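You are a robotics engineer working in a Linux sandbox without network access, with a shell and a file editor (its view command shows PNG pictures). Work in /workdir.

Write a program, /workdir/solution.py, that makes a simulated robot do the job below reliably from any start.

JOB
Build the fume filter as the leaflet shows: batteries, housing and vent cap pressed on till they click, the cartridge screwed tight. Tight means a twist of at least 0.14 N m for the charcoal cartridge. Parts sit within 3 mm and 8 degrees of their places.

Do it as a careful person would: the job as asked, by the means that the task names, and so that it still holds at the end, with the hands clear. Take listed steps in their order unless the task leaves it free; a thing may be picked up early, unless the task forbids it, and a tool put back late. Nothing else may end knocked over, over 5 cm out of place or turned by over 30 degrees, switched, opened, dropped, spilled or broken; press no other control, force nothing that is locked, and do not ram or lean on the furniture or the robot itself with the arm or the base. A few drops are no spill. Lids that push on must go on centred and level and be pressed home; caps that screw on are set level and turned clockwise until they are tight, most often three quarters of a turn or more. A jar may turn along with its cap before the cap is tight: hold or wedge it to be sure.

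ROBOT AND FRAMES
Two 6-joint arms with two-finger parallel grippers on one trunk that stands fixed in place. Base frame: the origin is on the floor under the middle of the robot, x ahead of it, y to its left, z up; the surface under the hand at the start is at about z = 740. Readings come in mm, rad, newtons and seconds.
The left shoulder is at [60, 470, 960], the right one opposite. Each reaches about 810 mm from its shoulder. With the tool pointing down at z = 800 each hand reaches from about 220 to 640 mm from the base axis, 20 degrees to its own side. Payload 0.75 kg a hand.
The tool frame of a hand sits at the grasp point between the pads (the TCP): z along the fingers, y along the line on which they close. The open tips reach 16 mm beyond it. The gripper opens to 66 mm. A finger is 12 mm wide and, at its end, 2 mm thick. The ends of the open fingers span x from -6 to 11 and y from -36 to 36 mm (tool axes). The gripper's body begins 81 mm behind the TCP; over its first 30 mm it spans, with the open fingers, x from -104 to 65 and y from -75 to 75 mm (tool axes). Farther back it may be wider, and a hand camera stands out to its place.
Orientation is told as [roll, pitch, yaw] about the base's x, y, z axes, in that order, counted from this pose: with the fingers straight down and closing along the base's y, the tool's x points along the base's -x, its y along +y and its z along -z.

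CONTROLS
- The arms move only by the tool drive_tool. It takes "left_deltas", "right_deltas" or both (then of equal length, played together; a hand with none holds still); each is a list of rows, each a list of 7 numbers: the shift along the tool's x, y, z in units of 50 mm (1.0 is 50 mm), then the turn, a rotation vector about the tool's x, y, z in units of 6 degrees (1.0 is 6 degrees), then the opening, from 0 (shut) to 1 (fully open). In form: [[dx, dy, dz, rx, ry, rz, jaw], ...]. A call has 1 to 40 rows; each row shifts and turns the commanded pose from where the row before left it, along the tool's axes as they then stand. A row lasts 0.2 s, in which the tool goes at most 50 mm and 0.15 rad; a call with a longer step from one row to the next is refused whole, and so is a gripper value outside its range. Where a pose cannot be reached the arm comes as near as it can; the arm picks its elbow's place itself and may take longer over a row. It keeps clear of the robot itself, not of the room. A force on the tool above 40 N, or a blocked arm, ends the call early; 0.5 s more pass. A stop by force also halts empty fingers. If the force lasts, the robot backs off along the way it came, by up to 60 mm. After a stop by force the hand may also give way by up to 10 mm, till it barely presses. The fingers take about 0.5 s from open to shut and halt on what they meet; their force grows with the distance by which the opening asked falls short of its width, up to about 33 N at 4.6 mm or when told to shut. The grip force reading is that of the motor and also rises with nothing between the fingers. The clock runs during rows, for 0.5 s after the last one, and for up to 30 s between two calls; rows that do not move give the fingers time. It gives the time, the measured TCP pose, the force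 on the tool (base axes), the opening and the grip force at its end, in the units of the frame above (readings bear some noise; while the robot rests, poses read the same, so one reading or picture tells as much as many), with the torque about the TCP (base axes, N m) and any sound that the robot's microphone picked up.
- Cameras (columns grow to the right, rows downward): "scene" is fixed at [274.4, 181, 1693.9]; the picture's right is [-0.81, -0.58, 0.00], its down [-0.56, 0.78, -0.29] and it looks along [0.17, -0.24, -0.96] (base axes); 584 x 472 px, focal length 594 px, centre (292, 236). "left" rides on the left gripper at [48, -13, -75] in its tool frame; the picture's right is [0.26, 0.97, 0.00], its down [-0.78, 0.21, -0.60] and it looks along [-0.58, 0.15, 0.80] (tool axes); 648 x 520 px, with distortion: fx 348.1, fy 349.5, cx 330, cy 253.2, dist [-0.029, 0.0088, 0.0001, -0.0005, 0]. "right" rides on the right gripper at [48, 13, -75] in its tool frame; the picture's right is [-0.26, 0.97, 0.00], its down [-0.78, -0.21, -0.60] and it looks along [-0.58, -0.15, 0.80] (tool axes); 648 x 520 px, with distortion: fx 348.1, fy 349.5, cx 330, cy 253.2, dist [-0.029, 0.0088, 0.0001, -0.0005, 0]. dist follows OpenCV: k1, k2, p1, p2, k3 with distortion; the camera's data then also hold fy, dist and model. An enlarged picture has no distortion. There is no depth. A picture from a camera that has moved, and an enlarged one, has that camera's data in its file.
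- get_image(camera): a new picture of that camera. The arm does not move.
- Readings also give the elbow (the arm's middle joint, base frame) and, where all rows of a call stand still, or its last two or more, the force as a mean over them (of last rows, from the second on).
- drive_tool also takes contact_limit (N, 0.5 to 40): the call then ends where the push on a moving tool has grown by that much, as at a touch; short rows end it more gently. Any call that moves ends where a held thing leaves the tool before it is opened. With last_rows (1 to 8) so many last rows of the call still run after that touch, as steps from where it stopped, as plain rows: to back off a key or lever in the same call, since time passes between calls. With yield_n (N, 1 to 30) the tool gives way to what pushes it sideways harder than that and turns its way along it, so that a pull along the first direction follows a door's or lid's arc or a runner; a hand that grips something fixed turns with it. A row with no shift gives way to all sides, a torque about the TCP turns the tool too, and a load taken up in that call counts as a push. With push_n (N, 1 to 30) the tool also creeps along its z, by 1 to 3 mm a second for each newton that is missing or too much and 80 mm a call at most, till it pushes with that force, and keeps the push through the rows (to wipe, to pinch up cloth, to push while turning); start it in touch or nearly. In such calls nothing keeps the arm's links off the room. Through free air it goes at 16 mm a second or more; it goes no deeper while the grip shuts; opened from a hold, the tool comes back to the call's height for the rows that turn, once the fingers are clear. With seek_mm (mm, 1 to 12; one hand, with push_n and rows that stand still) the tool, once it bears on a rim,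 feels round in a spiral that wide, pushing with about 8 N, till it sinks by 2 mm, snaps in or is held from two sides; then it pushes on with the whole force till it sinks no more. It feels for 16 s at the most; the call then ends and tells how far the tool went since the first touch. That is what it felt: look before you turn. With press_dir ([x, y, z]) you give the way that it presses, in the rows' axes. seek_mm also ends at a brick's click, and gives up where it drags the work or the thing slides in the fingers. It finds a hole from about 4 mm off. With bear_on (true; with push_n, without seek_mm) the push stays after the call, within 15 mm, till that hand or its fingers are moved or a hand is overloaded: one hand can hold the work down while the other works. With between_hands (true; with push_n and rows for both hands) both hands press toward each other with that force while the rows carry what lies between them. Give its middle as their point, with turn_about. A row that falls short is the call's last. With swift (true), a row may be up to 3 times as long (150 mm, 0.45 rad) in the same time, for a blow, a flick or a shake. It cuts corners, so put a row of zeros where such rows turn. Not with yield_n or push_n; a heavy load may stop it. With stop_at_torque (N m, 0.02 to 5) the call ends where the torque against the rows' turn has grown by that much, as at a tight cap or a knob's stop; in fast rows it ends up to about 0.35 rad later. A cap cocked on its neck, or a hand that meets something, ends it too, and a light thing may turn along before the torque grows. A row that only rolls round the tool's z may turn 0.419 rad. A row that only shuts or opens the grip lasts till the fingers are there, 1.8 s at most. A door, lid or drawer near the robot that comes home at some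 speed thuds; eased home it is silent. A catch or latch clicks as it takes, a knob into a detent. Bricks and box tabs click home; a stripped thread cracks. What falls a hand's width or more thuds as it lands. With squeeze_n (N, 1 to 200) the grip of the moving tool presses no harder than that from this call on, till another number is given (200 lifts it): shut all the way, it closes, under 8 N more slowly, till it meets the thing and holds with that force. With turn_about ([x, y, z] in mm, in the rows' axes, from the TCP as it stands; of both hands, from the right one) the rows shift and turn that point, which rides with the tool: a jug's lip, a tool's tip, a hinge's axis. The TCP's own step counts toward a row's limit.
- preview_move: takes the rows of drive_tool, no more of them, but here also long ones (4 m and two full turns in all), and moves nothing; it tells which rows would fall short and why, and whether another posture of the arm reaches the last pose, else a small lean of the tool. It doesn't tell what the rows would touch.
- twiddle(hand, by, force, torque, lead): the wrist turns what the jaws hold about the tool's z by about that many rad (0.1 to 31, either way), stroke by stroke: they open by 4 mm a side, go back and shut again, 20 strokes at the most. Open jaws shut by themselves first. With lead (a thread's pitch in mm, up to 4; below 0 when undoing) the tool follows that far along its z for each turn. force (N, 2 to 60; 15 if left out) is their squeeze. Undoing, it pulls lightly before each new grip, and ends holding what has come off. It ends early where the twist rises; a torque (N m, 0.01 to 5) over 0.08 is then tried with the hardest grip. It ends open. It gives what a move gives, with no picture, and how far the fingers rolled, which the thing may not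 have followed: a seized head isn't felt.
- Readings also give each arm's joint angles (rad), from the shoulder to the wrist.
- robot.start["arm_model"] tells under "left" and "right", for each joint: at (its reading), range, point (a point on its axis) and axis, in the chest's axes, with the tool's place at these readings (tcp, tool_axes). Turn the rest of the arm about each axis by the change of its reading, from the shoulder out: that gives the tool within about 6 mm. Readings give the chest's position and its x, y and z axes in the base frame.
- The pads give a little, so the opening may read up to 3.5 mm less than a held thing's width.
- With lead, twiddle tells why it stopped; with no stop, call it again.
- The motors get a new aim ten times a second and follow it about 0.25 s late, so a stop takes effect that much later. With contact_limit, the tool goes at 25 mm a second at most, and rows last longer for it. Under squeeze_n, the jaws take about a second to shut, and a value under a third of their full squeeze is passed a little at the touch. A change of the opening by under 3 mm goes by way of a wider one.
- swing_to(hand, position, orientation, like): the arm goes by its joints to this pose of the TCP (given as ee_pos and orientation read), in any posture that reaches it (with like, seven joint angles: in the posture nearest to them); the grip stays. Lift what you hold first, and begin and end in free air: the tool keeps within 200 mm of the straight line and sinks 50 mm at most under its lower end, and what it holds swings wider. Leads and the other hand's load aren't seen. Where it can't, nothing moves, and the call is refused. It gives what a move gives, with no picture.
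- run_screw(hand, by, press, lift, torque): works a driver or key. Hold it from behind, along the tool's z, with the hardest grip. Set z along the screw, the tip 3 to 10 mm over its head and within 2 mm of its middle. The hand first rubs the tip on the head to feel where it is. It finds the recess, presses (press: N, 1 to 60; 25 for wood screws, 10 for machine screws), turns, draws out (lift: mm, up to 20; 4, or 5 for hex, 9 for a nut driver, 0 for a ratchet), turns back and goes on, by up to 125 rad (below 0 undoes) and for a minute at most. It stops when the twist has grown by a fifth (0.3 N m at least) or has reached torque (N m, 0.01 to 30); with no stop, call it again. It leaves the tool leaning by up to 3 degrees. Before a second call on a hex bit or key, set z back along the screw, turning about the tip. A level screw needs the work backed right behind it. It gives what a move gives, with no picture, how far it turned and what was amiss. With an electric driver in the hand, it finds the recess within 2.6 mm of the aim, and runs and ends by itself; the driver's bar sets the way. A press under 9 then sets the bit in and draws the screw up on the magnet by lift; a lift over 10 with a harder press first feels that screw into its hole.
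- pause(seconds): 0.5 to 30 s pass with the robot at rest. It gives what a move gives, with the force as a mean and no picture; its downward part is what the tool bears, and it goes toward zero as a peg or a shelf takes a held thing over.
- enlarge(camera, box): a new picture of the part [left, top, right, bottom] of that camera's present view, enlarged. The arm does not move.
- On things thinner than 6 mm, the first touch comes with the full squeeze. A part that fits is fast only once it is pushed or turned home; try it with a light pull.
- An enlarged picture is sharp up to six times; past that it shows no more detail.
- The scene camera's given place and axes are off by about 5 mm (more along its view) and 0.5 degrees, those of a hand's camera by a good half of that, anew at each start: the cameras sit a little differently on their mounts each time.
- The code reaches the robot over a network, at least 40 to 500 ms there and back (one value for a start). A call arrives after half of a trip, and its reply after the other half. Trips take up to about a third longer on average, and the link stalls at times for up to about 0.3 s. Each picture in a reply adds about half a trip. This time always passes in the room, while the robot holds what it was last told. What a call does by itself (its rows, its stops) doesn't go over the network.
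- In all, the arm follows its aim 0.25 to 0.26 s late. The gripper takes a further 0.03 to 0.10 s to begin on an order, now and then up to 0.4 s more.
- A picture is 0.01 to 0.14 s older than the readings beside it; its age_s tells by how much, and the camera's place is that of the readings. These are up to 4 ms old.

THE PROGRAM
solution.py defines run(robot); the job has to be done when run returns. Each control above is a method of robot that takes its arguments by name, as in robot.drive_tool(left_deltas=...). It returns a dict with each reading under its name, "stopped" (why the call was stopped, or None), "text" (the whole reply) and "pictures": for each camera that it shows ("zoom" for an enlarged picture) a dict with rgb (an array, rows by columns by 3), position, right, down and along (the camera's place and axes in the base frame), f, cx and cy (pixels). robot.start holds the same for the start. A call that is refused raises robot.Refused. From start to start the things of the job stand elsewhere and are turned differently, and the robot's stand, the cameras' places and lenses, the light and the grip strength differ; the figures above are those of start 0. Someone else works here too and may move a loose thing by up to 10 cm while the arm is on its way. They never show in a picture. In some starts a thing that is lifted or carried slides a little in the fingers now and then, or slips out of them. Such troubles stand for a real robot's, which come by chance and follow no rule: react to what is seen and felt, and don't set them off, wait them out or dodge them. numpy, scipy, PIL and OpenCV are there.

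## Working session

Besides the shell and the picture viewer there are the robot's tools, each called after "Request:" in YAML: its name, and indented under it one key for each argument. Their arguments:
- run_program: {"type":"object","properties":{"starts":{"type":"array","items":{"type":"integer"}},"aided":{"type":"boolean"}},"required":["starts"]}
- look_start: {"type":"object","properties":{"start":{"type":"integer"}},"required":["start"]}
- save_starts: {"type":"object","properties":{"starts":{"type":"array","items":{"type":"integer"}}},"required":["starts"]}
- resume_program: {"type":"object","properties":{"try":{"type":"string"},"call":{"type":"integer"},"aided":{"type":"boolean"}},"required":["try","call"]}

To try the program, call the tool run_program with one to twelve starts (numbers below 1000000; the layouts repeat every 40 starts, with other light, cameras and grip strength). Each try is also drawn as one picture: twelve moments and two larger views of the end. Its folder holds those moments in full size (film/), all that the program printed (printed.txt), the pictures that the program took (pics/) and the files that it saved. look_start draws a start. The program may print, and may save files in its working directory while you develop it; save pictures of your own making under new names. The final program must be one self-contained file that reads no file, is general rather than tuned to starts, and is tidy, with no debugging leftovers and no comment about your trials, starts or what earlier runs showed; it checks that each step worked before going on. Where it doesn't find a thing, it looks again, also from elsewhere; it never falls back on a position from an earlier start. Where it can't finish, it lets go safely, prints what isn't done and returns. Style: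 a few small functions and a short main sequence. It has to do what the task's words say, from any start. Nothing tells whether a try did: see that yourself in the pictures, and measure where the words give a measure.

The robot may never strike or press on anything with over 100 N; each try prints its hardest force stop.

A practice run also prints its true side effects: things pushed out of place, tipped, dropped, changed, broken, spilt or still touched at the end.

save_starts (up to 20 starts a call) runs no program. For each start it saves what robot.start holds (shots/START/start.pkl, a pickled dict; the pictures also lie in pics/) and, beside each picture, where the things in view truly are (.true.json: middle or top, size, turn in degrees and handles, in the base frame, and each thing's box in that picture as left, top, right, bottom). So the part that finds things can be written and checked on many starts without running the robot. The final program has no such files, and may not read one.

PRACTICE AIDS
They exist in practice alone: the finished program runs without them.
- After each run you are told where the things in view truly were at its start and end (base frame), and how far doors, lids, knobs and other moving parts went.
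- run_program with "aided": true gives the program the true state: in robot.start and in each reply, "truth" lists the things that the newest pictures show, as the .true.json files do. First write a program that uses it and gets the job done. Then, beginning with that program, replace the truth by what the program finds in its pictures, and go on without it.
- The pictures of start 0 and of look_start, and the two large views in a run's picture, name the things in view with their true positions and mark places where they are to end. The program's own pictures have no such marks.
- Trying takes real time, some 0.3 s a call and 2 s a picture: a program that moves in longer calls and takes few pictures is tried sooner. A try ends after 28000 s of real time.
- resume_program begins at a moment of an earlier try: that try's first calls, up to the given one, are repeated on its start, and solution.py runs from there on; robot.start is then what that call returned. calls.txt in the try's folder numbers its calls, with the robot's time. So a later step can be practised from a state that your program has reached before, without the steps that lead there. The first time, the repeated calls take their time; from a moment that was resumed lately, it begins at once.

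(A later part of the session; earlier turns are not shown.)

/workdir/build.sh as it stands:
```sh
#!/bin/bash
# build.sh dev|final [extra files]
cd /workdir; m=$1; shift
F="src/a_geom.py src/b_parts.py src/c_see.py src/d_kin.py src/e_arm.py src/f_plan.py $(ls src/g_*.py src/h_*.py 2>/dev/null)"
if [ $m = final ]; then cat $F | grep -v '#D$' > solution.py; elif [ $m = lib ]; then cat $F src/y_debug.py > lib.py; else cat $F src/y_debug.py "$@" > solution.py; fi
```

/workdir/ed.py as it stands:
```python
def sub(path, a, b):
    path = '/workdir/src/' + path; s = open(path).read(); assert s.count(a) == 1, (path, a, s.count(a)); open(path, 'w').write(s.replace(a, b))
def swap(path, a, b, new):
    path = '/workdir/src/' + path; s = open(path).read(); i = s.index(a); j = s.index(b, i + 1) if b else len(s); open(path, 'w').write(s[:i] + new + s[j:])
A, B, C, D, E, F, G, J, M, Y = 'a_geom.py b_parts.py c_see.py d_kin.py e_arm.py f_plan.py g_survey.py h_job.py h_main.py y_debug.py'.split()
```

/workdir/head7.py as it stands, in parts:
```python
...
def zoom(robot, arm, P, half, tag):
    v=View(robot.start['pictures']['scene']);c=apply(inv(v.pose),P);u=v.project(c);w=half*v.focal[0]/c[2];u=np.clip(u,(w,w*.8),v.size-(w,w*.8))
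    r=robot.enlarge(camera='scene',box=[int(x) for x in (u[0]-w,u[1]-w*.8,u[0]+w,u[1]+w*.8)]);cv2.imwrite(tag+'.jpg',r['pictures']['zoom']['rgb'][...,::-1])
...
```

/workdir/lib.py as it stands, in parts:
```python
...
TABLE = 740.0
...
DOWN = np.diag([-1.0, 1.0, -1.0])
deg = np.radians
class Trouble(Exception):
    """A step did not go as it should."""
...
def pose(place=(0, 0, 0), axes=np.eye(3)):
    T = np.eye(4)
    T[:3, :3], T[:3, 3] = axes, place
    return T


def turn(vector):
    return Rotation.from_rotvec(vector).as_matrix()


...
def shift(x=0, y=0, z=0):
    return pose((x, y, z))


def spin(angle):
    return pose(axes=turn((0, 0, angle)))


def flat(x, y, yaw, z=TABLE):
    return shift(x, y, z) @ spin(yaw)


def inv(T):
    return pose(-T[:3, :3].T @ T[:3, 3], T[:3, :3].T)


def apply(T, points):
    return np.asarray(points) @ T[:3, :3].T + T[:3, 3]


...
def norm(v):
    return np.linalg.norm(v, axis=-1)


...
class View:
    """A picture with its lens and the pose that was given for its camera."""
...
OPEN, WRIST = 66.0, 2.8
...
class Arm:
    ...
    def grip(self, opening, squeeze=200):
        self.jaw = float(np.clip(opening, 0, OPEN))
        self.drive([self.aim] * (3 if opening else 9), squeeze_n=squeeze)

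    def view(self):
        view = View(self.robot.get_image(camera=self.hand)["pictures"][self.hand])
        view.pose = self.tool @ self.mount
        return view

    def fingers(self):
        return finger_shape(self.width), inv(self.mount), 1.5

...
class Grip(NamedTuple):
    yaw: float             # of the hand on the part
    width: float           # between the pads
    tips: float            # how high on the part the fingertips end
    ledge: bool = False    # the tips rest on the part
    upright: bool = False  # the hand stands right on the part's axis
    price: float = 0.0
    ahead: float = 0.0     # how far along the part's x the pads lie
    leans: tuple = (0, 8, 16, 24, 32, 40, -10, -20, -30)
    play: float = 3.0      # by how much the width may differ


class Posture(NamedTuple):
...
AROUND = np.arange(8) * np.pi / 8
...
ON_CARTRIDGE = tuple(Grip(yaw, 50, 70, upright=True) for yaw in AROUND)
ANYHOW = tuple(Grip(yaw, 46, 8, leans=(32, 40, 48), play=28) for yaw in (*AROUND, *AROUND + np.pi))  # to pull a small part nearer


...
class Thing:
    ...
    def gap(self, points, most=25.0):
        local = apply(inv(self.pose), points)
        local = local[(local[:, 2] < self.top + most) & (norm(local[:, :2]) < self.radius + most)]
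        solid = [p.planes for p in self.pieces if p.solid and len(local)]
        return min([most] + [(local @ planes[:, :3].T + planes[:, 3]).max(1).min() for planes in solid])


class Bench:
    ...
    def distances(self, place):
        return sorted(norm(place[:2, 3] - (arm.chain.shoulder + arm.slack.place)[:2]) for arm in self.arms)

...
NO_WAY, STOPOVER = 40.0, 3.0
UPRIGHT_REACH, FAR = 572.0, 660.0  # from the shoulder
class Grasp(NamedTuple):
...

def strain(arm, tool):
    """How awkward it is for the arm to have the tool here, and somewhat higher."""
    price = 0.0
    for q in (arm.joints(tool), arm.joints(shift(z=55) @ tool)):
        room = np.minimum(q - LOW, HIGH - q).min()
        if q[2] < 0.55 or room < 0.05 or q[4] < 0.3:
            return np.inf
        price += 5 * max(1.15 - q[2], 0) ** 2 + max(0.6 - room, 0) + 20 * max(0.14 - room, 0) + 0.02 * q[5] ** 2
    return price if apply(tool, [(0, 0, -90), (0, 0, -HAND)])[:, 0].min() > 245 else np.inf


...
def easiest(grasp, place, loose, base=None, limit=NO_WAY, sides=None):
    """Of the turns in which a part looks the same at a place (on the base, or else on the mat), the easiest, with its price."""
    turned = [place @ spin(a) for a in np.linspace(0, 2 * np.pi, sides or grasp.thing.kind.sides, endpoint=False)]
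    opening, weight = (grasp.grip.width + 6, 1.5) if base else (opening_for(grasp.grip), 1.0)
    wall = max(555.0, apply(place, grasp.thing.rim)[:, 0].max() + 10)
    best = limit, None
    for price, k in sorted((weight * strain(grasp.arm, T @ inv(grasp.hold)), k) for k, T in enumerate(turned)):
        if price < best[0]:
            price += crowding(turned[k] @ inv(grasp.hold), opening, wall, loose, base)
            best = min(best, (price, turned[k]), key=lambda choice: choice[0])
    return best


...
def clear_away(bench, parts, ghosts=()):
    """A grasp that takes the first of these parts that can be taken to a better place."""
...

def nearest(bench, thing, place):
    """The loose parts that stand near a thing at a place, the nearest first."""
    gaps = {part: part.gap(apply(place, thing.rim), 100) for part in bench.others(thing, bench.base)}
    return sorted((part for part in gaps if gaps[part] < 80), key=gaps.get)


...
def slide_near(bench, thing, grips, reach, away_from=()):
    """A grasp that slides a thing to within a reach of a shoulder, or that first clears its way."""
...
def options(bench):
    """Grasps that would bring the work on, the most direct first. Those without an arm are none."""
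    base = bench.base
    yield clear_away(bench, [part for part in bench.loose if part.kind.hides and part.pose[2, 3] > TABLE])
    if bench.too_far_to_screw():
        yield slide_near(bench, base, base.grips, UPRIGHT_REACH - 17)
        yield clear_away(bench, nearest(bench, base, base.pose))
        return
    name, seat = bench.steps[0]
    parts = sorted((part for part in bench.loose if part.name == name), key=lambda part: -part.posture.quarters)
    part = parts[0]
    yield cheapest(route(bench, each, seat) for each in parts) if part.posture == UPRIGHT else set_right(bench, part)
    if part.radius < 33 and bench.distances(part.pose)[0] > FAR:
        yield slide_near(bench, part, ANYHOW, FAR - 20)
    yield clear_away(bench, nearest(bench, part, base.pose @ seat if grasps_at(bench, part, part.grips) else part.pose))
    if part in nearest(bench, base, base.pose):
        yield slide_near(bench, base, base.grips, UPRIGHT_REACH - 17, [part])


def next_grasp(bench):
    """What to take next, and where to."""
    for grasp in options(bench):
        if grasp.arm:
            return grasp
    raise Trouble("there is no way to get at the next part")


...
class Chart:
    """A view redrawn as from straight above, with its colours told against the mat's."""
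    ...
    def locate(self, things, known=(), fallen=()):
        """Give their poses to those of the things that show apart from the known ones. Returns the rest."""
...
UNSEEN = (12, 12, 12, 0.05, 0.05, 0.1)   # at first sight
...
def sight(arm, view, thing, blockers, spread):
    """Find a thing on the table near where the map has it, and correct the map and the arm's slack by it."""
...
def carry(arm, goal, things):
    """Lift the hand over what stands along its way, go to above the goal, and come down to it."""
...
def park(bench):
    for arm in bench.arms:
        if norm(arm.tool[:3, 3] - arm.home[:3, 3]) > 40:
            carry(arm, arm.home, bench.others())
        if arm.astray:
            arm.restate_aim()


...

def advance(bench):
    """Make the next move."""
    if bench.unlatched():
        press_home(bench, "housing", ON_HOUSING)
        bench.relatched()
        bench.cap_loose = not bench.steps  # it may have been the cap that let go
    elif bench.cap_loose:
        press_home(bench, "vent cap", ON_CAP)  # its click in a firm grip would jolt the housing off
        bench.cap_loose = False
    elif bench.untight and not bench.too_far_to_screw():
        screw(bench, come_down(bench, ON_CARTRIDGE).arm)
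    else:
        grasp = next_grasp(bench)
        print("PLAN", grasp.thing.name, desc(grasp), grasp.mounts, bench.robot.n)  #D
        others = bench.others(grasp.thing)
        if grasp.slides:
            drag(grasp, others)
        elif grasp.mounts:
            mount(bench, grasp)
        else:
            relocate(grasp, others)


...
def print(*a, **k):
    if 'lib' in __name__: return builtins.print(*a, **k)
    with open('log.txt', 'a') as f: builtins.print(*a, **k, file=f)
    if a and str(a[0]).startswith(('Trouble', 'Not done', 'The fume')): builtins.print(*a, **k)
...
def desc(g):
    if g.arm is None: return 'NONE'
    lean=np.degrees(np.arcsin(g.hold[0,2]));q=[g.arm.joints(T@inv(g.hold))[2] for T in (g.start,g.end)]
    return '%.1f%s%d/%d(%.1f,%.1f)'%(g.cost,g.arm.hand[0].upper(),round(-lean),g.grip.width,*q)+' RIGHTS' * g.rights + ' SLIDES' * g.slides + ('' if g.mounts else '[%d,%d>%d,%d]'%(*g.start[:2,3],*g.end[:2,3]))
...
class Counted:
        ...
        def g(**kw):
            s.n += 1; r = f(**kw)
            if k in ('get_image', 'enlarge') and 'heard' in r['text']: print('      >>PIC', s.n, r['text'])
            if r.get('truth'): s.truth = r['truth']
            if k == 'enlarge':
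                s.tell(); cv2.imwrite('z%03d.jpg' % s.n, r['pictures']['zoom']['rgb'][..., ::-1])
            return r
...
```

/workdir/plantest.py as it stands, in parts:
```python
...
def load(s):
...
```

```bash
cd /workdir; python - <<'E'
from ed import *
sub(F,'''    play: float = 3.0      # by how much the width may differ
''','''    play: float = 3.0      # by how much the width may differ
    stretch: bool = False  # the arm may come nearer to its limits
''')
sub(F,'''ANYHOW = tuple(Grip(yaw, 46, 8, leans=(32, 40, 48), play=28) for yaw in (*AROUND, *AROUND + np.pi))  # to pull a small part nearer
''','''ANYHOW = tuple(Grip(yaw, 46, 8, leans=(32, 40, 44, 48), play=28, stretch=True)  # to pull a small part nearer
               for yaw in (*AROUND, *AROUND + np.pi))
''')
sub(F,'''def strain(arm, tool):
    """How awkward it is for the arm to have the tool here, and somewhat higher."""
    price = 0.0
''','''def strain(arm, tool, stretch):
    """How awkward it is for the arm to have the tool here, and somewhat higher."""
    price, least = 0.0, (0.45, 0.02, 0.2) if stretch else (0.55, 0.05, 0.3)
''')
sub(F,'''        if q[2] < 0.55 or room < 0.05 or q[4] < 0.3:
            return np.inf
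''','''        if np.less((q[2], room, q[4]), least).any():
            return np.inf
''')
sub(F,'''    for price, k in sorted((weight * strain(grasp.arm, T @ inv(grasp.hold)), k) for k, T in enumerate(turned)):''',
'''    for price, k in sorted((weight * strain(grasp.arm, T @ inv(grasp.hold), grasp.grip.stretch), k) for k, T in enumerate(turned)):''')
sub(F,'''def nearest(bench, thing, place):
    """The loose parts that stand near a thing at a place, the nearest first."""
    gaps = {part: part.gap(apply(place, thing.rim), 100) for part in bench.others(thing, bench.base)}
    return sorted((part for part in gaps if gaps[part] < 80), key=gaps.get)
''','''def nearest(bench, thing, place, most=80):
    """The loose parts that stand near a thing at a place, the nearest first."""
    gaps = {part: part.gap(apply(place, thing.rim), most) for part in bench.others(thing, bench.base)}
    return sorted((part for part in gaps if gaps[part] < most), key=gaps.get)
''')
sub(F,'''    if part.radius < 33 and bench.distances(part.pose)[0] > FAR:
        yield slide_near(bench, part, ANYHOW, FAR - 20)
''','''    distance = bench.distances(part.pose)[0]
    if part.radius < 33 and distance > FAR:
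        yield slide_near(bench, part, ANYHOW, FAR - 20)
        yield slide_near(bench, part, ANYHOW, distance - 14)
''')
sub(F,'''        yield slide_near(bench, base, base.grips, UPRIGHT_REACH - 17, [part])


def next_grasp(bench):
    """What to take next, and where to."""
    for grasp in options(bench):
        if grasp.arm:
            return grasp
    raise Trouble("there is no way to get at the next part")
''','''        yield slide_near(bench, base, base.grips, UPRIGHT_REACH - 17, [part])
    if distance > FAR:
        yield clear_away(bench, nearest(bench, part, part.pose, 130))


def next_grasp(bench):
    """What to take next, and where to. It has no arm if there is no way."""
    return next((grasp for grasp in options(bench) if grasp.arm), Grasp(NO_WAY))
''')
sub(M,'''        grasp = next_grasp(bench)
        print("PLAN", grasp.thing.name, desc(grasp), grasp.mounts, bench.robot.n)  #D
        others = bench.others(grasp.thing)
        if grasp.slides:
''','''        grasp = next_grasp(bench)
        print("PLAN", grasp.thing and grasp.thing.name, desc(grasp), grasp.mounts, bench.robot.n)  #D
        others = bench.others(grasp.thing)
        if not grasp.arm:
            size_up(bench)
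            raise Trouble("there is no way to get at the next part")
        if grasp.slides:
''')
sub(M,'''def advance(bench):
''','''def size_up(bench):
    """Look at the farthest of the next parts with the nearer hand, which tells how far out it truly lies."""
    part = max((part for part in bench.loose if part.name == bench.steps[0][0]), key=lambda part: bench.distances(part.pose))
    arm = min(bench.arms, key=lambda arm: norm(part.pose[:3, 3] - arm.chain.shoulder))
    x, y, _ = part.pose[:3, 3] - arm.chain.shoulder
    if np.hypot(x, y) > FAR:
        arm.jaw, heading = OPEN, flat(*arm.chain.shoulder[:2], np.arctan2(y, x), TABLE + part.top + 45)
        carry(arm, heading @ pose((min(np.hypot(x, y) - 55, 670), 0, 0), turn((0, -deg(32), 0)) @ DOWN), bench.others())
        sight(arm, arm.view(), part, [arm.fingers()], UNSEEN)


def advance(bench):
''')
E
./build.sh lib
cat > pt9.py <<'E'
from plantest import *
import glob, json
from PIL import Image
def go(arg):
    dx,dy,yaw,name=arg
    b=load(0)
    f=sorted(glob.glob('runs/058_start23/pics/*zoom.json'))[-1]; d=json.load(open(f)); d['rgb']=np.array(Image.open(f[:-4]+'png').convert('RGB'))
    with contextlib.redirect_stdout(io.StringIO()):
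        ch=Chart(View(d)); b.mat=ch.mat; ch.locate([b.base,*b.loose])
    fan=[t for t in b.loose if t.name=='fan'][0]
    for t in (b.base,*b.loose): t.pose=shift(dx,dy)@t.pose
    fan.pose=fan.pose@spin(deg(yaw)); o=['%.0f'%b.distances(fan.pose)[0]]
    for k in range(6):
        t1=time.time(); g=next_grasp(b)
        if not g.arm: o.append('FAIL'); break
        t=g.thing; o.append(t.name[:3]+' '+desc(g)+' %.0fs'%(time.time()-t1))
        if g.mounts: break
        if g.grip.stretch: t.pose=g.end@spin(g.grip.yaw)
        elif t is b.base: t.pose=shift(*(g.end-g.start)[:2,3])@t.pose
        else: t.pose=g.end
    return '%s %s'%(arg[:3],' '.join(o))
from multiprocessing import Pool
for l in Pool(2).imap(go,[(dx,dy,yaw,'fan') for dx,dy in ((4,-3),(0,0),(-6,4),(-12,8),(-18,12),(-24,16),(-36,24)) for yaw in (0,45)]): print(l,flush=True)
E
python pt9.py
```

```text
(4, -3, 0) 736 hou 12.1L16/56(1.1,1.1)[572,185>465,25] 1s ven 7.4R24/50(1.2,1.5)[574,-135>340,25] 1s FAIL
(4, -3, 45) 736 hou 12.1L16/56(1.1,1.1)[572,185>465,25] 1s ven 7.4R24/50(1.2,1.5)[574,-135>340,25] 1s FAIL
(0, 0, 0) 731 hou 11.8L16/56(1.1,1.2)[568,188>465,50] 1s ven 7.3R24/50(1.2,1.3)[570,-132>340,25] 2s FAIL
(0, 0, 45) 731 hou 11.8L16/56(1.1,1.2)[568,188>465,50] 1s ven 7.3R24/50(1.2,1.3)[570,-132>340,25] 2s FAIL
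(-6, 4, 0) 723 fan 15.7L44/46(0.7,1.1) SLIDES[633,29>588,44] 1s fan 4.1L32/40(0.9,1.1) 0s
(-6, 4, 45) 723 fan 18.2L44/46(0.7,1.1) SLIDES[633,29>513,-45] 1s fan 1.5R24/40(1.1,1.6) 0s
(-12, 8, 0) 716 fan 15.2L40/46(0.7,1.4) SLIDES[627,33>537,48] 1s fan 3.3L32/40(1.2,1.2) 0s
(-12, 8, 45) 716 fan 13.7L40/46(0.7,1.4) SLIDES[627,33>537,48] 1s fan 3.3L32/40(1.2,1.2) 0s
(-18, 12, 0) 709 fan 11.0L40/46(0.8,1.2) SLIDES[621,37>591,67] 2s fan 3.4L32/40(1.0,1.2) 0s
(-18, 12, 45) 709 fan 6.6L40/40(0.8,1.3) 1s
(-24, 16, 0) 702 fan 12.2L40/46(0.9,1.4) SLIDES[615,41>555,71] 1s fan 3.0L24/40(1.0,1.1) 0s
(-24, 16, 45) 702 fan 5.3L40/40(0.9,1.4) 0s
(-36, 24, 0) 687 fan 7.1L40/46(0.9,1.4) SLIDES[603,49>513,49] 1s fan 2.2L24/40(1.1,1.2) 0s
(-36, 24, 45) 687 fan 3.9L40/40(1.0,1.5) 0s
```

```bash
cd /workdir; python - <<'E'
from ed import *
sub(F,'''    """What to take next, and where to. It has no arm if there is no way."""
    return next((grasp for grasp in options(bench) if grasp.arm), Grasp(NO_WAY))
''','''    """What to take next, and where to."""
    for grasp in options(bench):
        if grasp.arm:
            return grasp
    raise Trouble("there is no way to get at the next part")
''')
sub(M,'''        grasp = next_grasp(bench)
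        print("PLAN", grasp.thing and grasp.thing.name, desc(grasp), grasp.mounts, bench.robot.n)  #D
        others = bench.others(grasp.thing)
        if not grasp.arm:
            size_up(bench)
            raise Trouble("there is no way to get at the next part")
''','''        size_up(bench)
        grasp = next_grasp(bench)
        print("PLAN", grasp.thing.name, desc(grasp), grasp.mounts, bench.robot.n)  #D
        others = bench.others(grasp.thing)
''')
s=open(M).read(); i=s.index('def size_up'); j=s.index('def advance')
s=s[:i]+'''def size_up(bench):
    """If the next part is at the edge of reach, look with the nearer hand how far out it truly lies."""
    for part in bench.loose:
        arm = min(bench.arms, key=lambda arm: norm(part.pose[:3, 3] - arm.chain.shoulder))
        x, y, _ = part.pose[:3, 3] - arm.chain.shoulder
        if part.name == bench.steps[0][0] and np.hypot(x, y) > FAR + 40:
            arm.jaw, heading = OPEN, flat(*arm.chain.shoulder[:2], np.arctan2(y, x), TABLE + part.top + 45)
            carry(arm, heading @ pose((min(np.hypot(x, y) - 55, 670), 0, 0), turn((0, -deg(32), 0)) @ DOWN), bench.others())
            sight(arm, arm.view(), part, [arm.fingers()], UNSEEN)
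            park(bench)


'''+s[j:]
open(M,'w').write(s)
E
grep -n "bench.steps\[0\]" src/*; ./build.sh dev
```

```text
src/f_plan.py:358:    name, seat = bench.steps[0]
src/h_main.py:127:    part = max((part for part in bench.loose if part.name == bench.steps[0][0]), key=lambda part: bench.distances(part.pose))
Traceback (most recent call last):
  File "<stdin>", line 21, in <module>
FileNotFoundError: [Errno 2] No such file or directory: 'h_main.py'
```

```bash
cd /workdir; python - <<'E'
M='src/h_main.py'
s=open(M).read(); i=s.index('def size_up'); j=s.index('def advance')
s=s[:i]+'''def size_up(bench):
    """If the next part is at the edge of reach, look with the nearer hand how far out it truly lies."""
    for part in bench.loose:
        arm = min(bench.arms, key=lambda arm: norm(part.pose[:3, 3] - arm.chain.shoulder))
        x, y, _ = part.pose[:3, 3] - arm.chain.shoulder
        if part.name == bench.steps[0][0] and np.hypot(x, y) > FAR + 40:
            arm.jaw, heading = OPEN, flat(*arm.chain.shoulder[:2], np.arctan2(y, x), TABLE + part.top + 45)
            carry(arm, heading @ pose((min(np.hypot(x, y) - 55, 670), 0, 0), turn((0, -deg(32), 0)) @ DOWN), bench.others())
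            sight(arm, arm.view(), part, [arm.fingers()], UNSEEN)
            park(bench)


'''+s[j:]
open(M,'w').write(s)
E
sed -n '/^def size_up/,/^def tries/p' src/h_main.py; ./build.sh dev; python -c "import solution"
```

```text
def size_up(bench):
    """If the next part is at the edge of reach, look with the nearer hand how far out it truly lies."""
    for part in bench.loose:
        arm = min(bench.arms, key=lambda arm: norm(part.pose[:3, 3] - arm.chain.shoulder))
        x, y, _ = part.pose[:3, 3] - arm.chain.shoulder
        if part.name == bench.steps[0][0] and np.hypot(x, y) > FAR + 40:
            arm.jaw, heading = OPEN, flat(*arm.chain.shoulder[:2], np.arctan2(y, x), TABLE + part.top + 45)
            carry(arm, heading @ pose((min(np.hypot(x, y) - 55, 670), 0, 0), turn((0, -deg(32), 0)) @ DOWN), bench.others())
            sight(arm, arm.view(), part, [arm.fingers()], UNSEEN)
            park(bench)


def advance(bench):
    """Make the next move."""
    if bench.unlatched():
        press_home(bench, "housing", ON_HOUSING)
        bench.relatched()
        bench.cap_loose = not bench.steps  # it may have been the cap that let go
    elif bench.cap_loose:
        press_home(bench, "vent cap", ON_CAP)  # its click in a firm grip would jolt the housing off
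        bench.cap_loose = False
    elif bench.untight and not bench.too_far_to_screw():
        screw(bench, come_down(bench, ON_CARTRIDGE).arm)
    else:
        size_up(bench)
        grasp = next_grasp(bench)
        print("PLAN", grasp.thing.name, desc(grasp), grasp.mounts, bench.robot.n)  #D
        others = bench.others(grasp.thing)
        if grasp.slides:
            drag(grasp, others)
        elif grasp.mounts:
            mount(bench, grasp)
        else:
            relocate(grasp, others)


def tries(bench, *steps):
```

Request:
run_program:
  starts: [23,63,103,22,28,29]
  aided: true

```text
start 23: the program ran to its end; ended at 739 s after 397 calls; force stops 0; side effects: none; picture: runs/059_start23/film.png
truly, at the start (base frame, mm): filter chassis middle [488.0, 8.0, 750.0], turned 140.0 degrees; filter fan middle [627.0, 33.0, 750.0], turned -88.0 degrees; dust filter middle [372.0, 172.0, 750.0], turned -22.0 degrees; battery pack middle [460.0, 148.0, 751.0], turned 103.0 degrees; battery pack middle [316.0, -88.0, 751.0], turned -118.0 degrees; filter housing middle [556.0, 193.0, 760.0], turned 113.0 degrees; charcoal cartridge middle [342.0, 99.0, 768.0], turned -36.0 degrees; vent cap middle [560.0, -123.0, 752.0], turned 168.0 degrees; locating cone middle [388.0, 337.0, 748.0], turned 90.0 degrees; pouring gate middle [480.0, 353.0, 749.0], turned -70.0 degrees; locating cone middle [400.0, 391.0, 748.0], turned 90.0 degrees; locating cone middle [388.0, 445.0, 748.0], turned 90.0 degrees
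truly, at the end (base frame, mm): filter chassis middle [392.0, -49.0, 750.0], turned 140.0 degrees; dust filter middle [392.0, -49.0, 843.0], turned -86.0 degrees; filter housing middle [392.0, -49.0, 771.0], turned 140.0 degrees; charcoal cartridge middle [392.0, -49.0, 812.0], turned -82.0 degrees; vent cap middle [392.0, -49.0, 846.0], turned -176.0 degrees; locating cone middle [388.0, 445.0, 748.0], turned 90.0 degrees; locating cone middle [400.0, 391.0, 748.0], turned 90.0 degrees; locating cone middle [388.0, 337.0, 748.0], turned 90.0 degrees; printed tram middle [488.0, 425.0, 751.0], turned -98.0 degrees; pouring gate middle [480.0, 353.0, 749.0], turned -70.0 degrees; scrap tray middle [546.0, -555.0, 753.0], turned 0.0 degrees; parting bed middle [583.0, 405.0, 751.0], turned -87.0 degrees
The fume filter is built.

start 63: the program ran to its end; ended at 800 s after 417 calls; force stops 0; side effects: none; picture: runs/059_start63/film.png
truly, at the start (base frame, mm): filter chassis middle [488.0, 8.0, 750.0], turned 140.0 degrees; filter fan middle [627.0, 33.0, 750.0], turned -88.0 degrees; dust filter middle [372.0, 172.0, 750.0], turned -22.0 degrees; battery pack middle [460.0, 148.0, 751.0], turned 103.0 degrees; battery pack middle [316.0, -88.0, 751.0], turned -118.0 degrees; filter housing middle [556.0, 193.0, 760.0], turned 113.0 degrees; charcoal cartridge middle [342.0, 99.0, 768.0], turned -36.0 degrees; vent cap middle [560.0, -123.0, 752.0], turned 168.0 degrees; locating cone middle [388.0, 337.0, 748.0], turned 90.0 degrees; locating cone middle [400.0, 391.0, 748.0], turned 90.0 degrees; pouring gate middle [480.0, 353.0, 749.0], turned -70.0 degrees; locating cone middle [388.0, 445.0, 748.0], turned 90.0 degrees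; printed tram middle [488.0, 425.0, 751.0], turned -98.0 degrees
truly, at the end (base frame, mm): filter chassis middle [428.0, -66.0, 750.0], turned 139.0 degrees; dust filter middle [428.0, -66.0, 843.0], turned -86.0 degrees; filter housing middle [428.0, -66.0, 771.0], turned 139.0 degrees; charcoal cartridge middle [428.0, -66.0, 812.0], turned -47.0 degrees; vent cap middle [428.0, -66.0, 846.0], turned -133.0 degrees; locating cone middle [388.0, 445.0, 748.0], turned 90.0 degrees; locating cone middle [400.0, 391.0, 748.0], turned 90.0 degrees; locating cone middle [388.0, 337.0, 748.0], turned 90.0 degrees; printed tram middle [488.0, 425.0, 751.0], turned -98.0 degrees; pouring gate middle [480.0, 353.0, 749.0], turned -70.0 degrees; scrap tray middle [546.0, -555.0, 753.0], turned 0.0 degrees; parting bed middle [583.0, 405.0, 751.0], turned -87.0 degrees; short mould wall middle [415.0, 805.0, 773.0], turned -90.0 degrees; long mould wall middle [461.0, 805.0, 773.0], turned -90.0 degrees; slotted block middle [438.0, 805.0, 749.0], turned -90.0 degrees; long mould wall middle [507.0, 805.0, 773.0], turned -90.0 degrees
Trouble: the fan is not where it was
The fume filter is built.

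start 103: the program ran to its end; ended at 1061 s after 550 calls; force stops 0; side effects: none; picture: runs/059_start103/film.png
truly, at the start (base frame, mm): filter chassis middle [488.0, 8.0, 750.0], turned 140.0 degrees; filter fan middle [627.0, 33.0, 750.0], turned -88.0 degrees; dust filter middle [372.0, 172.0, 750.0], turned -22.0 degrees; battery pack middle [460.0, 148.0, 751.0], turned 103.0 degrees; battery pack middle [316.0, -88.0, 751.0], turned -118.0 degrees; filter housing middle [556.0, 193.0, 760.0], turned 113.0 degrees; charcoal cartridge middle [342.0, 99.0, 768.0], turned -36.0 degrees; vent cap middle [560.0, -123.0, 752.0], turned 168.0 degrees; locating cone middle [388.0, 337.0, 748.0], turned 90.0 degrees; pouring gate middle [480.0, 353.0, 749.0], turned -70.0 degrees; locating cone middle [400.0, 391.0, 748.0], turned 90.0 degrees; locating cone middle [388.0, 445.0, 748.0], turned 90.0 degrees; printed tram middle [488.0, 425.0, 751.0], turned -98.0 degrees; parting bed middle [583.0, 405.0, 751.0], turned -87.0 degrees
truly, at the end (base frame, mm): filter chassis middle [408.0, -60.0, 750.0], turned 140.0 degrees; dust filter middle [409.0, -60.0, 843.0], turned -7.0 degrees; filter housing middle [408.0, -60.0, 771.0], turned 140.0 degrees; charcoal cartridge middle [408.0, -60.0, 812.0], turned -96.0 degrees; vent cap middle [408.0, -60.0, 846.0], turned -172.0 degrees; locating cone middle [388.0, 445.0, 748.0], turned 90.0 degrees; locating cone middle [400.0, 391.0, 748.0], turned 90.0 degrees; locating cone middle [388.0, 337.0, 748.0], turned 90.0 degrees; printed tram middle [488.0, 425.0, 751.0], turned -98.0 degrees; pouring gate middle [480.0, 353.0, 749.0], turned -70.0 degrees; scrap tray middle [546.0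, -555.0, 753.0], turned 0.0 degrees; parting bed middle [583.0, 405.0, 751.0], turned -87.0 degrees
Trouble: the housing does not go in
The fume filter is built.

start 22: the program ran to its end; ended at 731 s after 384 calls; force stops 0; side effects: none; picture: runs/059_start22/film.png
truly, at the start (base frame, mm): filter chassis middle [492.0, -9.0, 750.0], turned -16.0 degrees; filter fan middle [386.0, 220.0, 750.0], turned -86.0 degrees; dust filter middle [508.0, 131.0, 750.0], turned 120.0 degrees; battery pack middle [421.0, -159.0, 751.0], turned 149.0 degrees; battery pack middle [320.0, 25.0, 751.0], turned -143.0 degrees; filter housing middle [621.0, 146.0, 760.0], turned 87.0 degrees; charcoal cartridge middle [533.0, -156.0, 768.0], turned 65.0 degrees; vent cap middle [422.0, 116.0, 752.0], turned 48.0 degrees; locating cone middle [388.0, 337.0, 748.0], turned 90.0 degrees; pouring gate middle [480.0, 353.0, 749.0], turned -70.0 degrees; locating cone middle [400.0, 391.0, 748.0], turned 90.0 degrees; printed tram middle [488.0, 425.0, 751.0], turned -98.0 degrees; locating cone middle [388.0, 445.0, 748.0], turned 90.0 degrees; parting bed middle [583.0, 405.0, 751.0], turned -87.0 degrees; filter leaflet middle [805.0, 77.0, 873.0], turned -98.0 degrees
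truly, at the end (base frame, mm): filter chassis middle [404.0, -70.0, 750.0], turned -17.0 degrees; filter housing middle [404.0, -70.0, 771.0], turned -17.0 degrees; charcoal cartridge middle [404.0, -70.0, 812.0], turned 19.0 degrees; vent cap middle [404.0, -70.0, 847.0], turned 50.0 degrees; locating cone middle [388.0, 445.0, 748.0], turned 90.0 degrees; locating cone middle [400.0, 391.0, 748.0], turned 90.0 degrees; locating cone middle [388.0, 337.0, 748.0], turned 90.0 degrees; printed tram middle [488.0, 425.0, 751.0], turned -98.0 degrees; pouring gate middle [480.0, 353.0, 749.0], turned -70.0 degrees; scrap tray middle [546.0, -555.0, 753.0], turned 0.0 degrees; parting bed middle [583.0, 405.0, 751.0], turned -87.0 degrees; long mould wall middle [507.0, 805.0, 773.0], turned -90.0 degrees
Trouble: the battery is not where it was
Trouble: the housing slid down in the fingers
The fume filter is built.

start 28: the program ran to its end; ended at 753 s after 454 calls; force stops 0; side effects: none; picture: runs/059_start28/film.png
truly, at the start (base frame, mm): filter chassis middle [405.0, 66.0, 750.0], turned -88.0 degrees; filter fan middle [501.0, 230.0, 750.0], turned -72.0 degrees; dust filter middle [369.0, 245.0, 750.0], turned -96.0 degrees; battery pack middle [495.0, -123.0, 751.0], turned -146.0 degrees; battery pack middle [312.0, 173.0, 751.0], turned -153.0 degrees; filter housing middle [536.0, 10.0, 760.0], turned 40.0 degrees; charcoal cartridge middle [294.0, -26.0, 768.0], turned 140.0 degrees; vent cap middle [376.0, -153.0, 752.0], turned -21.0 degrees; pouring gate middle [430.0, 403.0, 749.0], turned -70.0 degrees; printed tram middle [438.0, 475.0, 751.0], turned -98.0 degrees; locating cone middle [350.0, 441.0, 748.0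], turned 90.0 degrees; locating cone middle [338.0, 387.0, 748.0], turned 90.0 degrees; parting bed middle [533.0, 455.0, 751.0], turned -87.0 degrees; locating cone middle [338.0, 495.0, 748.0], turned 90.0 degrees; mould leaflet middle [716.0, 650.0, 873.0], turned -90.0 degrees; filter leaflet middle [730.0, 135.0, 873.0], turned -93.0 degrees
truly, at the end (base frame, mm): filter chassis middle [403.0, 67.0, 750.0], turned -89.0 degrees; filter housing middle [403.0, 67.0, 771.0], turned 91.0 degrees; charcoal cartridge middle [403.0, 67.0, 812.0], turned 166.0 degrees; vent cap middle [403.0, 67.0, 846.0], turned -44.0 degrees; locating cone middle [338.0, 495.0, 748.0], turned 90.0 degrees; locating cone middle [350.0, 441.0, 748.0], turned 90.0 degrees; locating cone middle [338.0, 387.0, 748.0], turned 90.0 degrees; printed tram middle [438.0, 475.0, 751.0], turned -98.0 degrees; scrap tray middle [496.0, -505.0, 753.0], turned 0.0 degrees; pouring gate middle [430.0, 403.0, 749.0], turned -70.0 degrees; thumb nut middle [436.0, -715.0, 794.0], turned -90.0 degrees; parting bed middle [533.0, 455.0, 751.0], turned -87.0 degrees; vat wall middle [436.0, -805.0, 780.0], turned -90.0 degrees; seal frame middle [436.0, -805.0, 762.0], turned -90.0 degrees; new film middle [436.0, -805.0, 753.0], turned -90.0 degrees; vat foot middle [436.0, -805.0, 765.0], turned -90.0 degrees
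Trouble: the housing does not go in
The fume filter is built.

start 29: the program ran to its end; ended at 795 s after 347 calls; force stops 0; side effects: none; picture: runs/059_start29/film.png
truly, at the start (base frame, mm): filter chassis middle [411.0, 102.0, 750.0], turned -91.0 degrees; filter fan middle [362.0, 239.0, 750.0], turned -85.0 degrees; dust filter middle [309.0, 76.0, 750.0], turned 88.0 degrees; battery pack middle [307.0, 152.0, 751.0], turned -130.0 degrees; battery pack middle [519.0, -8.0, 751.0], turned -13.0 degrees; filter housing middle [524.0, 156.0, 760.0], turned -64.0 degrees; charcoal cartridge middle [455.0, -41.0, 768.0], turned -80.0 degrees; vent cap middle [556.0, -106.0, 752.0], turned -154.0 degrees; locating cone middle [338.0, 387.0, 748.0], turned 90.0 degrees; pouring gate middle [430.0, 403.0, 749.0], turned -70.0 degrees; locating cone middle [350.0, 441.0, 748.0], turned 90.0 degrees; printed tram middle [438.0, 475.0, 751.0], turned -98.0 degrees; locating cone middle [338.0, 495.0, 748.0], turned 90.0 degrees; parting bed middle [533.0, 455.0, 751.0], turned -87.0 degrees; filter leaflet middle [737.0, 69.0, 873.0], turned -80.0 degrees
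truly, at the end (base frame, mm): filter chassis middle [406.0, 102.0, 750.0], turned -93.0 degrees; filter housing middle [406.0, 102.0, 771.0], turned -93.0 degrees; charcoal cartridge middle [406.0, 102.0, 812.0], turned -43.0 degrees; vent cap middle [406.0, 102.0, 846.0], turned -93.0 degrees; locating cone middle [338.0, 495.0, 748.0], turned 90.0 degrees; locating cone middle [350.0, 441.0, 748.0], turned 90.0 degrees; locating cone middle [338.0, 387.0, 748.0], turned 90.0 degrees; printed tram middle [438.0, 475.0, 751.0], turned -98.0 degrees; pouring gate middle [430.0, 403.0, 749.0], turned -70.0 degrees; scrap tray middle [496.0, -505.0, 753.0], turned 0.0 degrees; thumb nut middle [436.0, -715.0, 794.0], turned -90.0 degrees; parting bed middle [533.0, 455.0, 751.0], turned -87.0 degrees; vat wall middle [436.0, -805.0, 780.0], turned -90.0 degrees; seal frame middle [436.0, -805.0, 762.0], turned -90.0 degrees; new film middle [436.0, -805.0, 753.0], turned -90.0 degrees; vat foot middle [436.0, -805.0, 765.0], turned -90.0 degrees
Trouble: the housing is not where it was
The fume filter is built.
```

```bash
cd /workdir; sed -n '/PLAN vent/,$p' runs/059_start22/log.txt | cut -c1-170; echo; echo ==28; sed -n '/PLAN housing/,/housing is latched/p' runs/059_start28/log.txt | grep -v "found\|reach housing" | cut -c1-190
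```

```text
PLAN vent cap 1.9L32/50(1.9,1.2) True 339
  #104      sight vent cap 0.99 moved [2.1 0.0 0.0 | 0.0 0.0 1.4] slack [-2.8 -4.9 -3.5 | 1.2 0.7 1.4]
  #105      sight vent cap 1.00 moved [-0.5 0.6 0.0 | 0.0 0.0 0.2] slack [-2.8 -4.9 -3.3 | 1.1 0.7 1.4]
    reach vent cap 23 [2.1 -0.3 0.6 | -0.2 -0.1 -0.0]
  #106      sight vent cap 1.00 moved [0.1 -0.1 0.0 | 0.0 0.0 -0.1] slack [-2.8 -4.9 -3.2 | 1.0 0.6 1.4]
    reach vent cap 23 [0.8 -0.1 1.1 | -0.2 -0.4 0.6]
  #107      sight vent cap 1.00 moved [0.4 0.5 0.0 | 0.0 0.0 0.1] slack [-2.8 -4.9 -3.2 | 0.8 0.7 1.4]
    reach vent cap 0 [1.8 -1.5 0.6 | -0.2 -0.5 -0.3]
  #108      sight vent cap 1.00 moved [-0.3 0.0 0.0 | 0.0 0.0 -0.0] slack [-2.8 -4.9 -3.4 | 0.8 0.7 1.4]
    reach vent cap 0 [-0.3 -0.9 -0.4 | -0.2 0.1 -0.0]
    gripped 47.7 32.6
  #109      held vent cap 0.97 change [-0.4 0.3 0.1 | 0.6 0.1 0.1] width 47.7
  #110      held vent cap 0.98 change [-0.5 0.0 0.2 | 0.2 -0.1 0.1] width 47.4
  #111      sight chassis 0.75 moved [1.0 0.6 0.0 | 0.0 0.0 0.0] slack [-1.1 -4.5 -4.1 | 1.3 -0.5 1.2]
    seen [5.3 3.6 -0.4 | 0.8 -0.9 0.2]
  #112      held vent cap 0.98 change [0.5 0.1 -0.2 | -0.0 -0.1 -0.0] width 47.4
  #113      sight chassis 0.67 moved [-1.4 -0.0 0.0 | 0.0 0.0 0.0] slack [-1.1 -4.5 -5.6 | 1.6 -0.3 1.5]
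    line_up [0.7 -1.7 9.0 | -0.0 -0.0 0.2]
  #114      held vent cap 0.98 change [0.1 0.0 -0.0 | 0.0 -0.0 0.0] width 47.4
  #115      sight chassis 0.73 moved [0.2 0.0 0.0 | 0.0 0.0 0.0] slack [-1.1 -4.5 -5.9 | 1.8 -0.4 1.5]
    line_up [-0.7 1.0 8.2 | 0.2 0.4 -0.1]
  #116      held vent cap 0.98 change [0.0 -0.0 -0.0 | -0.0 -0.0 -0.0] width 47.4
  #117      sight chassis 0.69 moved [-0.2 -0.3 0.0 | 0.0 0.0 0.0] slack [-1.1 -4.5 -6.0 | 1.8 -0.3 1.4]
    line_up [0.2 -0.3 9.6 | -0.3 -0.1 0.1]
  #118      held vent cap 0.98 change [0.0 -0.0 -0.0 | -0.0 -0.1 -0.0] width 47.4
  #119      sight chassis 0.72 moved [0.1 -0.2 0.0 | 0.0 0.0 0.0] slack [-1.1 -4.5 -6.3 | 1.9 -0.3 1.3]
    DOWN vent cap [1.1 0.3 2.8 | 0.1 -0.4 0.1] [4.4, -4.6, -2.0]
  #120      sight chassis 0.70 moved [-0.1 0.0 0.0 | 0.0 0.0 0.0] slack [-1.1 -4.5 -6.2 | 1.9 -0.3 1.3]
  #121      lie vent cap 0.99 [0.7 0.2 0.0 | 0.1 0.6 -0.5]
The vent cap is in place.
TRUTH 372 chas 404,-70,0 y-17; fan 404,-70,11 y-107; dust 404,-70,93 y60; batt 361,-57,11 y-16 TILT1; batt 447,-83,11 y162 TILT1; hous 404,-70,11 y-17; cart 404,-70,43 y1
      found chassis (0, 0.0) 1.07 [405.2 -69.8 740.0 | 0.0 0.0 163.0] 0
  #122      sight chassis 0.89 moved [-0.3 0.0 0.0 | 0.0 0.0 0.0] slack [3.0 -3.4 -1.5 | -0.2 1.6 -0.4]
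  #123      sight chassis 0.81 moved [0.2 -0.6 0.0 | 0.0 0.0 0.0] slack [3.0 -3.4 -1.7 | 0.0 1.3 -0.5]
    reach chassis 7.0 [-1.4 -4.0 -6.9 | -0.7 0.3 -0.0]
      >> 719.2 right ['heard: snap']
  #124      sight chassis 0.81 moved [0.0 -0.0 0.0 | 0.0 0.0 0.0] slack [3.0 -3.4 -1.7 | 0.1 1.4 -0.4]
    reach chassis 7.0 [-0.5 -1.1 -2.2 | -0.3 0.1 -0.0]
  #125      sight chassis 0.81 moved [-0.0 -0.0 0.0 | 0.0 0.0 0.0] slack [3.0 -3.4 -1.6 | 0.1 1.4 -0.4]
    reach chassis 6 [-0.5 -0.9 -1.5 | -0.2 0.1 -0.0]
  TIPS True 0.1
The vent cap is latched.
TRUTH 384 chas 404,-70,0 y-17; fan 404,-70,11 y-107; dust 404,-70,93 y60; batt 361,-57,11 y-16 TILT1; batt 447,-83,11 y162 TILT1; hous 404,-70,11 y-17; cart 404,-70,43 y1
      found chassis (0, 0.0) 1.06 [405.1 -69.8 740.0 | 0.0 0.0 163.0] 1
The fume filter is built.

==28
PLAN housing 4.2R40/56(1.1,1.1) True 124
  #53      sight chassis 0.59 moved [3.0 -1.3 0.0 | 0.0 0.0 0.0] slack [6.0 12.5 -1.7 | -1.2 1.2 -0.7]
  #54      sight chassis 0.53 moved [-0.8 0.7 0.0 | 0.0 0.0 0.0] slack [6.0 12.5 -1.8 | -0.6 1.1 -0.5]
  #55      sight chassis 0.54 moved [-0.9 0.1 0.0 | 0.0 0.0 0.0] slack [6.0 12.5 -1.9 | 0.4 1.2 -0.2]
  #56      sight housing 0.81 moved [-0.9 0.3 0.0 | 0.0 0.0 0.0] slack [7.4 13.0 -2.1 | -0.1 0.9 -0.9]
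  #57      sight housing 0.75 moved [0.6 -0.0 0.0 | 0.0 0.0 0.0] slack [7.4 13.0 -2.3 | 0.0 0.9 -1.0]
  #58      sight housing 0.75 moved [0.1 -0.3 0.0 | 0.0 0.0 0.0] slack [7.4 13.0 -2.4 | -0.0 0.9 -0.9]
  #59      sight housing 0.65 moved [-0.9 -0.2 0.0 | 0.0 0.0 0.0] slack [7.4 13.0 -2.6 | 0.4 0.6 -0.9]
    gripped 55.2 27.2
  #60      held housing 0.61 change [-0.2 -0.0 -0.1 | -0.1 -0.1 -0.1] width 55.2
  #61      held housing 0.74 change [-0.3 0.1 -0.0 | 0.1 0.0 0.0] width 55.2
    check [0.0 0.0 0.0 | 0.0 0.0 0.0]
  #62      held housing 0.67 change [-0.0 -0.1 0.0 | -0.1 -0.1 -0.1] width 55.2
    line_up [1.6 -0.9 14.8 | -0.2 -0.2 -0.1]
  #63      held housing 0.70 change [-0.1 0.0 -0.0 | 0.0 0.1 0.0] width 55.2
    line_up [-1.3 -0.2 13.4 | 0.0 0.3 -0.3]
  #64      held housing 0.68 change [0.0 -0.0 0.0 | -0.1 -0.1 -0.1] width 55.2
    line_up [-0.0 0.9 15.1 | 0.1 -0.1 0.1]
  #65      held housing 0.73 change [0.0 -0.0 0.0 | -0.1 -0.0 -0.1] width 55.2
    line_up [-0.3 0.3 15.6 | -0.2 0.0 0.1]
  #66      held housing 0.73 change [-2.5 0.1 0.3 | -0.2 3.6 0.2] width 55.2
    DOWN housing [-1.2 -0.4 5.6 | -0.5 3.3 0.3] [-9.0, -11.8, 10.8]
    PULL 16.5 [1.2, 0.0, -1.9]
    MISSED
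  #67      held housing 0.76 change [-0.1 -0.1 0.0 | -0.1 0.1 -0.1] width 55.2
    line_up [0.1 0.1 12.7 | -0.2 0.3 -0.1]
  #68      held housing 0.72 change [-0.3 0.1 0.1 | -0.1 0.5 0.1] width 55.2
    DOWN housing [3.9 -0.5 9.6 | -0.6 -0.4 0.1] [-5.0, -5.1, 8.1]
    PULL 15.699999999999932 [-1.3, -0.3, -0.9]
    MISSED
  #69      held housing 0.70 change [-0.1 0.0 0.0 | -0.0 0.0 0.0] width 55.2
    line_up [-1.1 0.4 12.9 | 0.1 -0.1 0.0]
  #70      held housing 0.76 change [-0.1 -0.0 -0.0 | 0.0 0.1 -0.1] width 55.2
    line_up [-0.3 -0.8 14.6 | -0.1 -0.0 -0.2]
  #71      held housing 0.73 change [-0.1 0.0 0.0 | 0.0 -0.1 0.1] width 55.2
    line_up [0.3 -0.8 15.1 | 0.0 -0.3 -0.0]
  #72      held housing 0.75 change [-0.1 -0.0 -0.0 | -0.0 0.1 -0.1] width 55.2
    line_up [-0.2 -0.6 14.6 | -0.0 -0.0 -0.2]
  #73      held housing 0.73 change [-0.3 0.1 0.1 | -0.0 0.7 0.1] width 55.1
    DOWN housing [2.0 -1.8 10.2 | -0.7 -0.3 0.3] [-8.0, -9.4, 11.2]
    PULL 14.199999999999932 [2.8, 2.3, -2.2]
    MISSED
  #74      held housing 0.72 change [-0.1 0.0 0.0 | -0.0 0.0 0.0] width 55.2
    line_up [-0.1 -0.6 13.5 | 0.0 0.1 0.2]
  #75      held housing 0.58 change [-0.8 0.1 0.3 | -0.1 2.3 -0.1] width 55.2
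    DOWN housing [3.3 0.4 4.3 | -0.3 1.8 -0.1] [-0.6, 0.4, 3.5]
    pressed 33 [3.1, 4.3, 26.1]
    PULL 12.599999999999909 [-3.1, -2.2, -2.1]
    MISSED
  #76      held housing 0.69 change [0.7 -0.2 0.1 | -0.2 -2.3 0.2] width 55.4
    line_up [2.6 -0.3 15.2 | -0.5 -2.7 0.4]
  #77      held housing 0.75 change [-0.0 -0.0 0.0 | -0.1 -0.1 -0.1] width 55.4
    line_up [-0.4 -0.1 14.3 | 0.1 0.2 -0.1]
  #78      held housing 0.69 change [1.6 -0.1 -0.1 | 0.4 -3.7 -0.0] width 55.3
    DOWN housing [3.3 -2.8 6.1 | 0.7 -4.0 -0.7] [-6.6, -8.2, 7.8]
    PULL 15.399999999999977 [4.3, 4.4, -2.5]
    MISSED
  #79      held housing 0.73 change [0.2 -0.0 0.0 | 0.0 -0.1 -0.0] width 55.3
    line_up [-1.4 4.3 14.1 | 0.2 0.2 -0.0]
  #80      held housing 0.75 change [0.2 -0.0 -0.0 | 0.0 0.1 -0.1] width 55.3
    line_up [-2.2 0.9 12.1 | 0.1 0.4 -0.1]
  #81      held housing 0.77 change [0.1 -0.0 0.0 | -0.0 -0.1 -0.0] width 55.3
    line_up [0.7 -0.4 15.3 | -0.0 -0.2 -0.2]
  #82      held housing 0.65 change [-4.3 0.2 0.6 | -0.2 4.2 0.1] width 55.2
    DOWN housing [-0.7 0.4 6.0 | -0.5 3.4 0.3] [-8.7, -12.3, 9.8]
    PULL 12.799999999999955 [-5.6, -5.1, -1.0]
    MISSED
Trouble: the housing does not go in
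TRUTH 208 chas 405,65,0 y-88; fan 405,65,11 y-88; dust 369,245,0 y-96; batt 403,110,12 y-88 TILT1; batt 407,20,11 y92 TILT2; hous 404,72,40 y93 TILT4; cart 294,-26,0 y140; vent 376,-153,0 y-
  #83      held housing 0.79 change [0.1 -0.1 0.0 | -0.1 -0.2 -0.1] width 55.2
    set down [2.1 -0.5 0.3 | -0.1 -0.2 -0.2] [-4.4, -8.1, 6.2]
TRUTH 221 chas 405,65,0 y-88; fan 405,65,11 y-88; dust 369,245,0 y-96; batt 403,110,12 y-88 TILT1; batt 407,20,11 y92 TILT2; hous 283,146,0 y90; cart 294,-26,0 y140; vent 376,-153,0 y-21;
PLAN housing 0.5L8/56(2.0,1.3) True 221
  #84      sight chassis 0.65 moved [-0.2 -0.1 0.0 | 0.0 0.0 0.0] slack [10.4 17.7 -0.2 | -0.4 2.6 -0.2]
  #85      sight chassis 0.62 moved [0.8 -0.2 0.0 | 0.0 0.0 0.0] slack [10.4 17.7 -0.3 | -0.4 2.8 -0.1]
  #86      sight chassis 0.62 moved [0.0 0.0 0.0 | 0.0 0.0 0.0] slack [10.4 17.7 -0.2 | -0.4 2.7 -0.0]
  #87      sight housing 0.97 moved [-0.4 -0.2 0.0 | 0.0 0.0 0.0] slack [10.0 18.3 -0.0 | -0.3 2.2 0.3]
  #88      sight housing 0.93 moved [-0.4 0.6 0.0 | 0.0 0.0 0.0] slack [10.0 18.3 -0.2 | -0.2 2.2 0.4]
  #89      sight housing 0.94 moved [-0.0 -0.1 0.0 | 0.0 0.0 0.0] slack [10.0 18.3 -0.6 | -0.2 2.1 0.4]
  #90      sight housing 0.83 moved [-0.3 0.5 0.0 | 0.0 0.0 0.0] slack [10.0 18.3 -0.4 | -0.1 2.1 0.6]
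    gripped 54.9 26.6
  #91      held housing 0.74 change [-0.1 0.2 -0.0 | 0.1 -0.1 -0.2] width 54.9
  #92      held housing 0.71 change [-0.4 0.0 0.1 | 0.1 -0.1 0.1] width 54.9
  #93      sight chassis 0.69 moved [-0.5 -0.2 0.0 | 0.0 0.0 0.0] slack [10.7 17.0 -1.7 | -1.3 3.4 -0.3]
    check [-2.0 0.5 0.1 | 0.7 0.8 0.2]
  #94      held housing 0.77 change [0.0 -0.0 -0.0 | -0.0 0.0 -0.0] width 54.9
    line_up [-0.8 0.6 13.8 | 0.1 0.0 -0.1]
  #95      held housing 0.76 change [0.0 -0.0 0.0 | -0.0 0.0 0.0] width 54.9
    line_up [1.0 1.3 15.8 | 0.1 -0.1 0.0]
  #96      held housing 0.77 change [-0.0 0.0 -0.0 | -0.0 -0.0 -0.0] width 54.9
    line_up [0.4 0.4 13.8 | 0.2 0.0 0.0]
      >> 410.9 left ['heard: snap']
The housing is latched.
```

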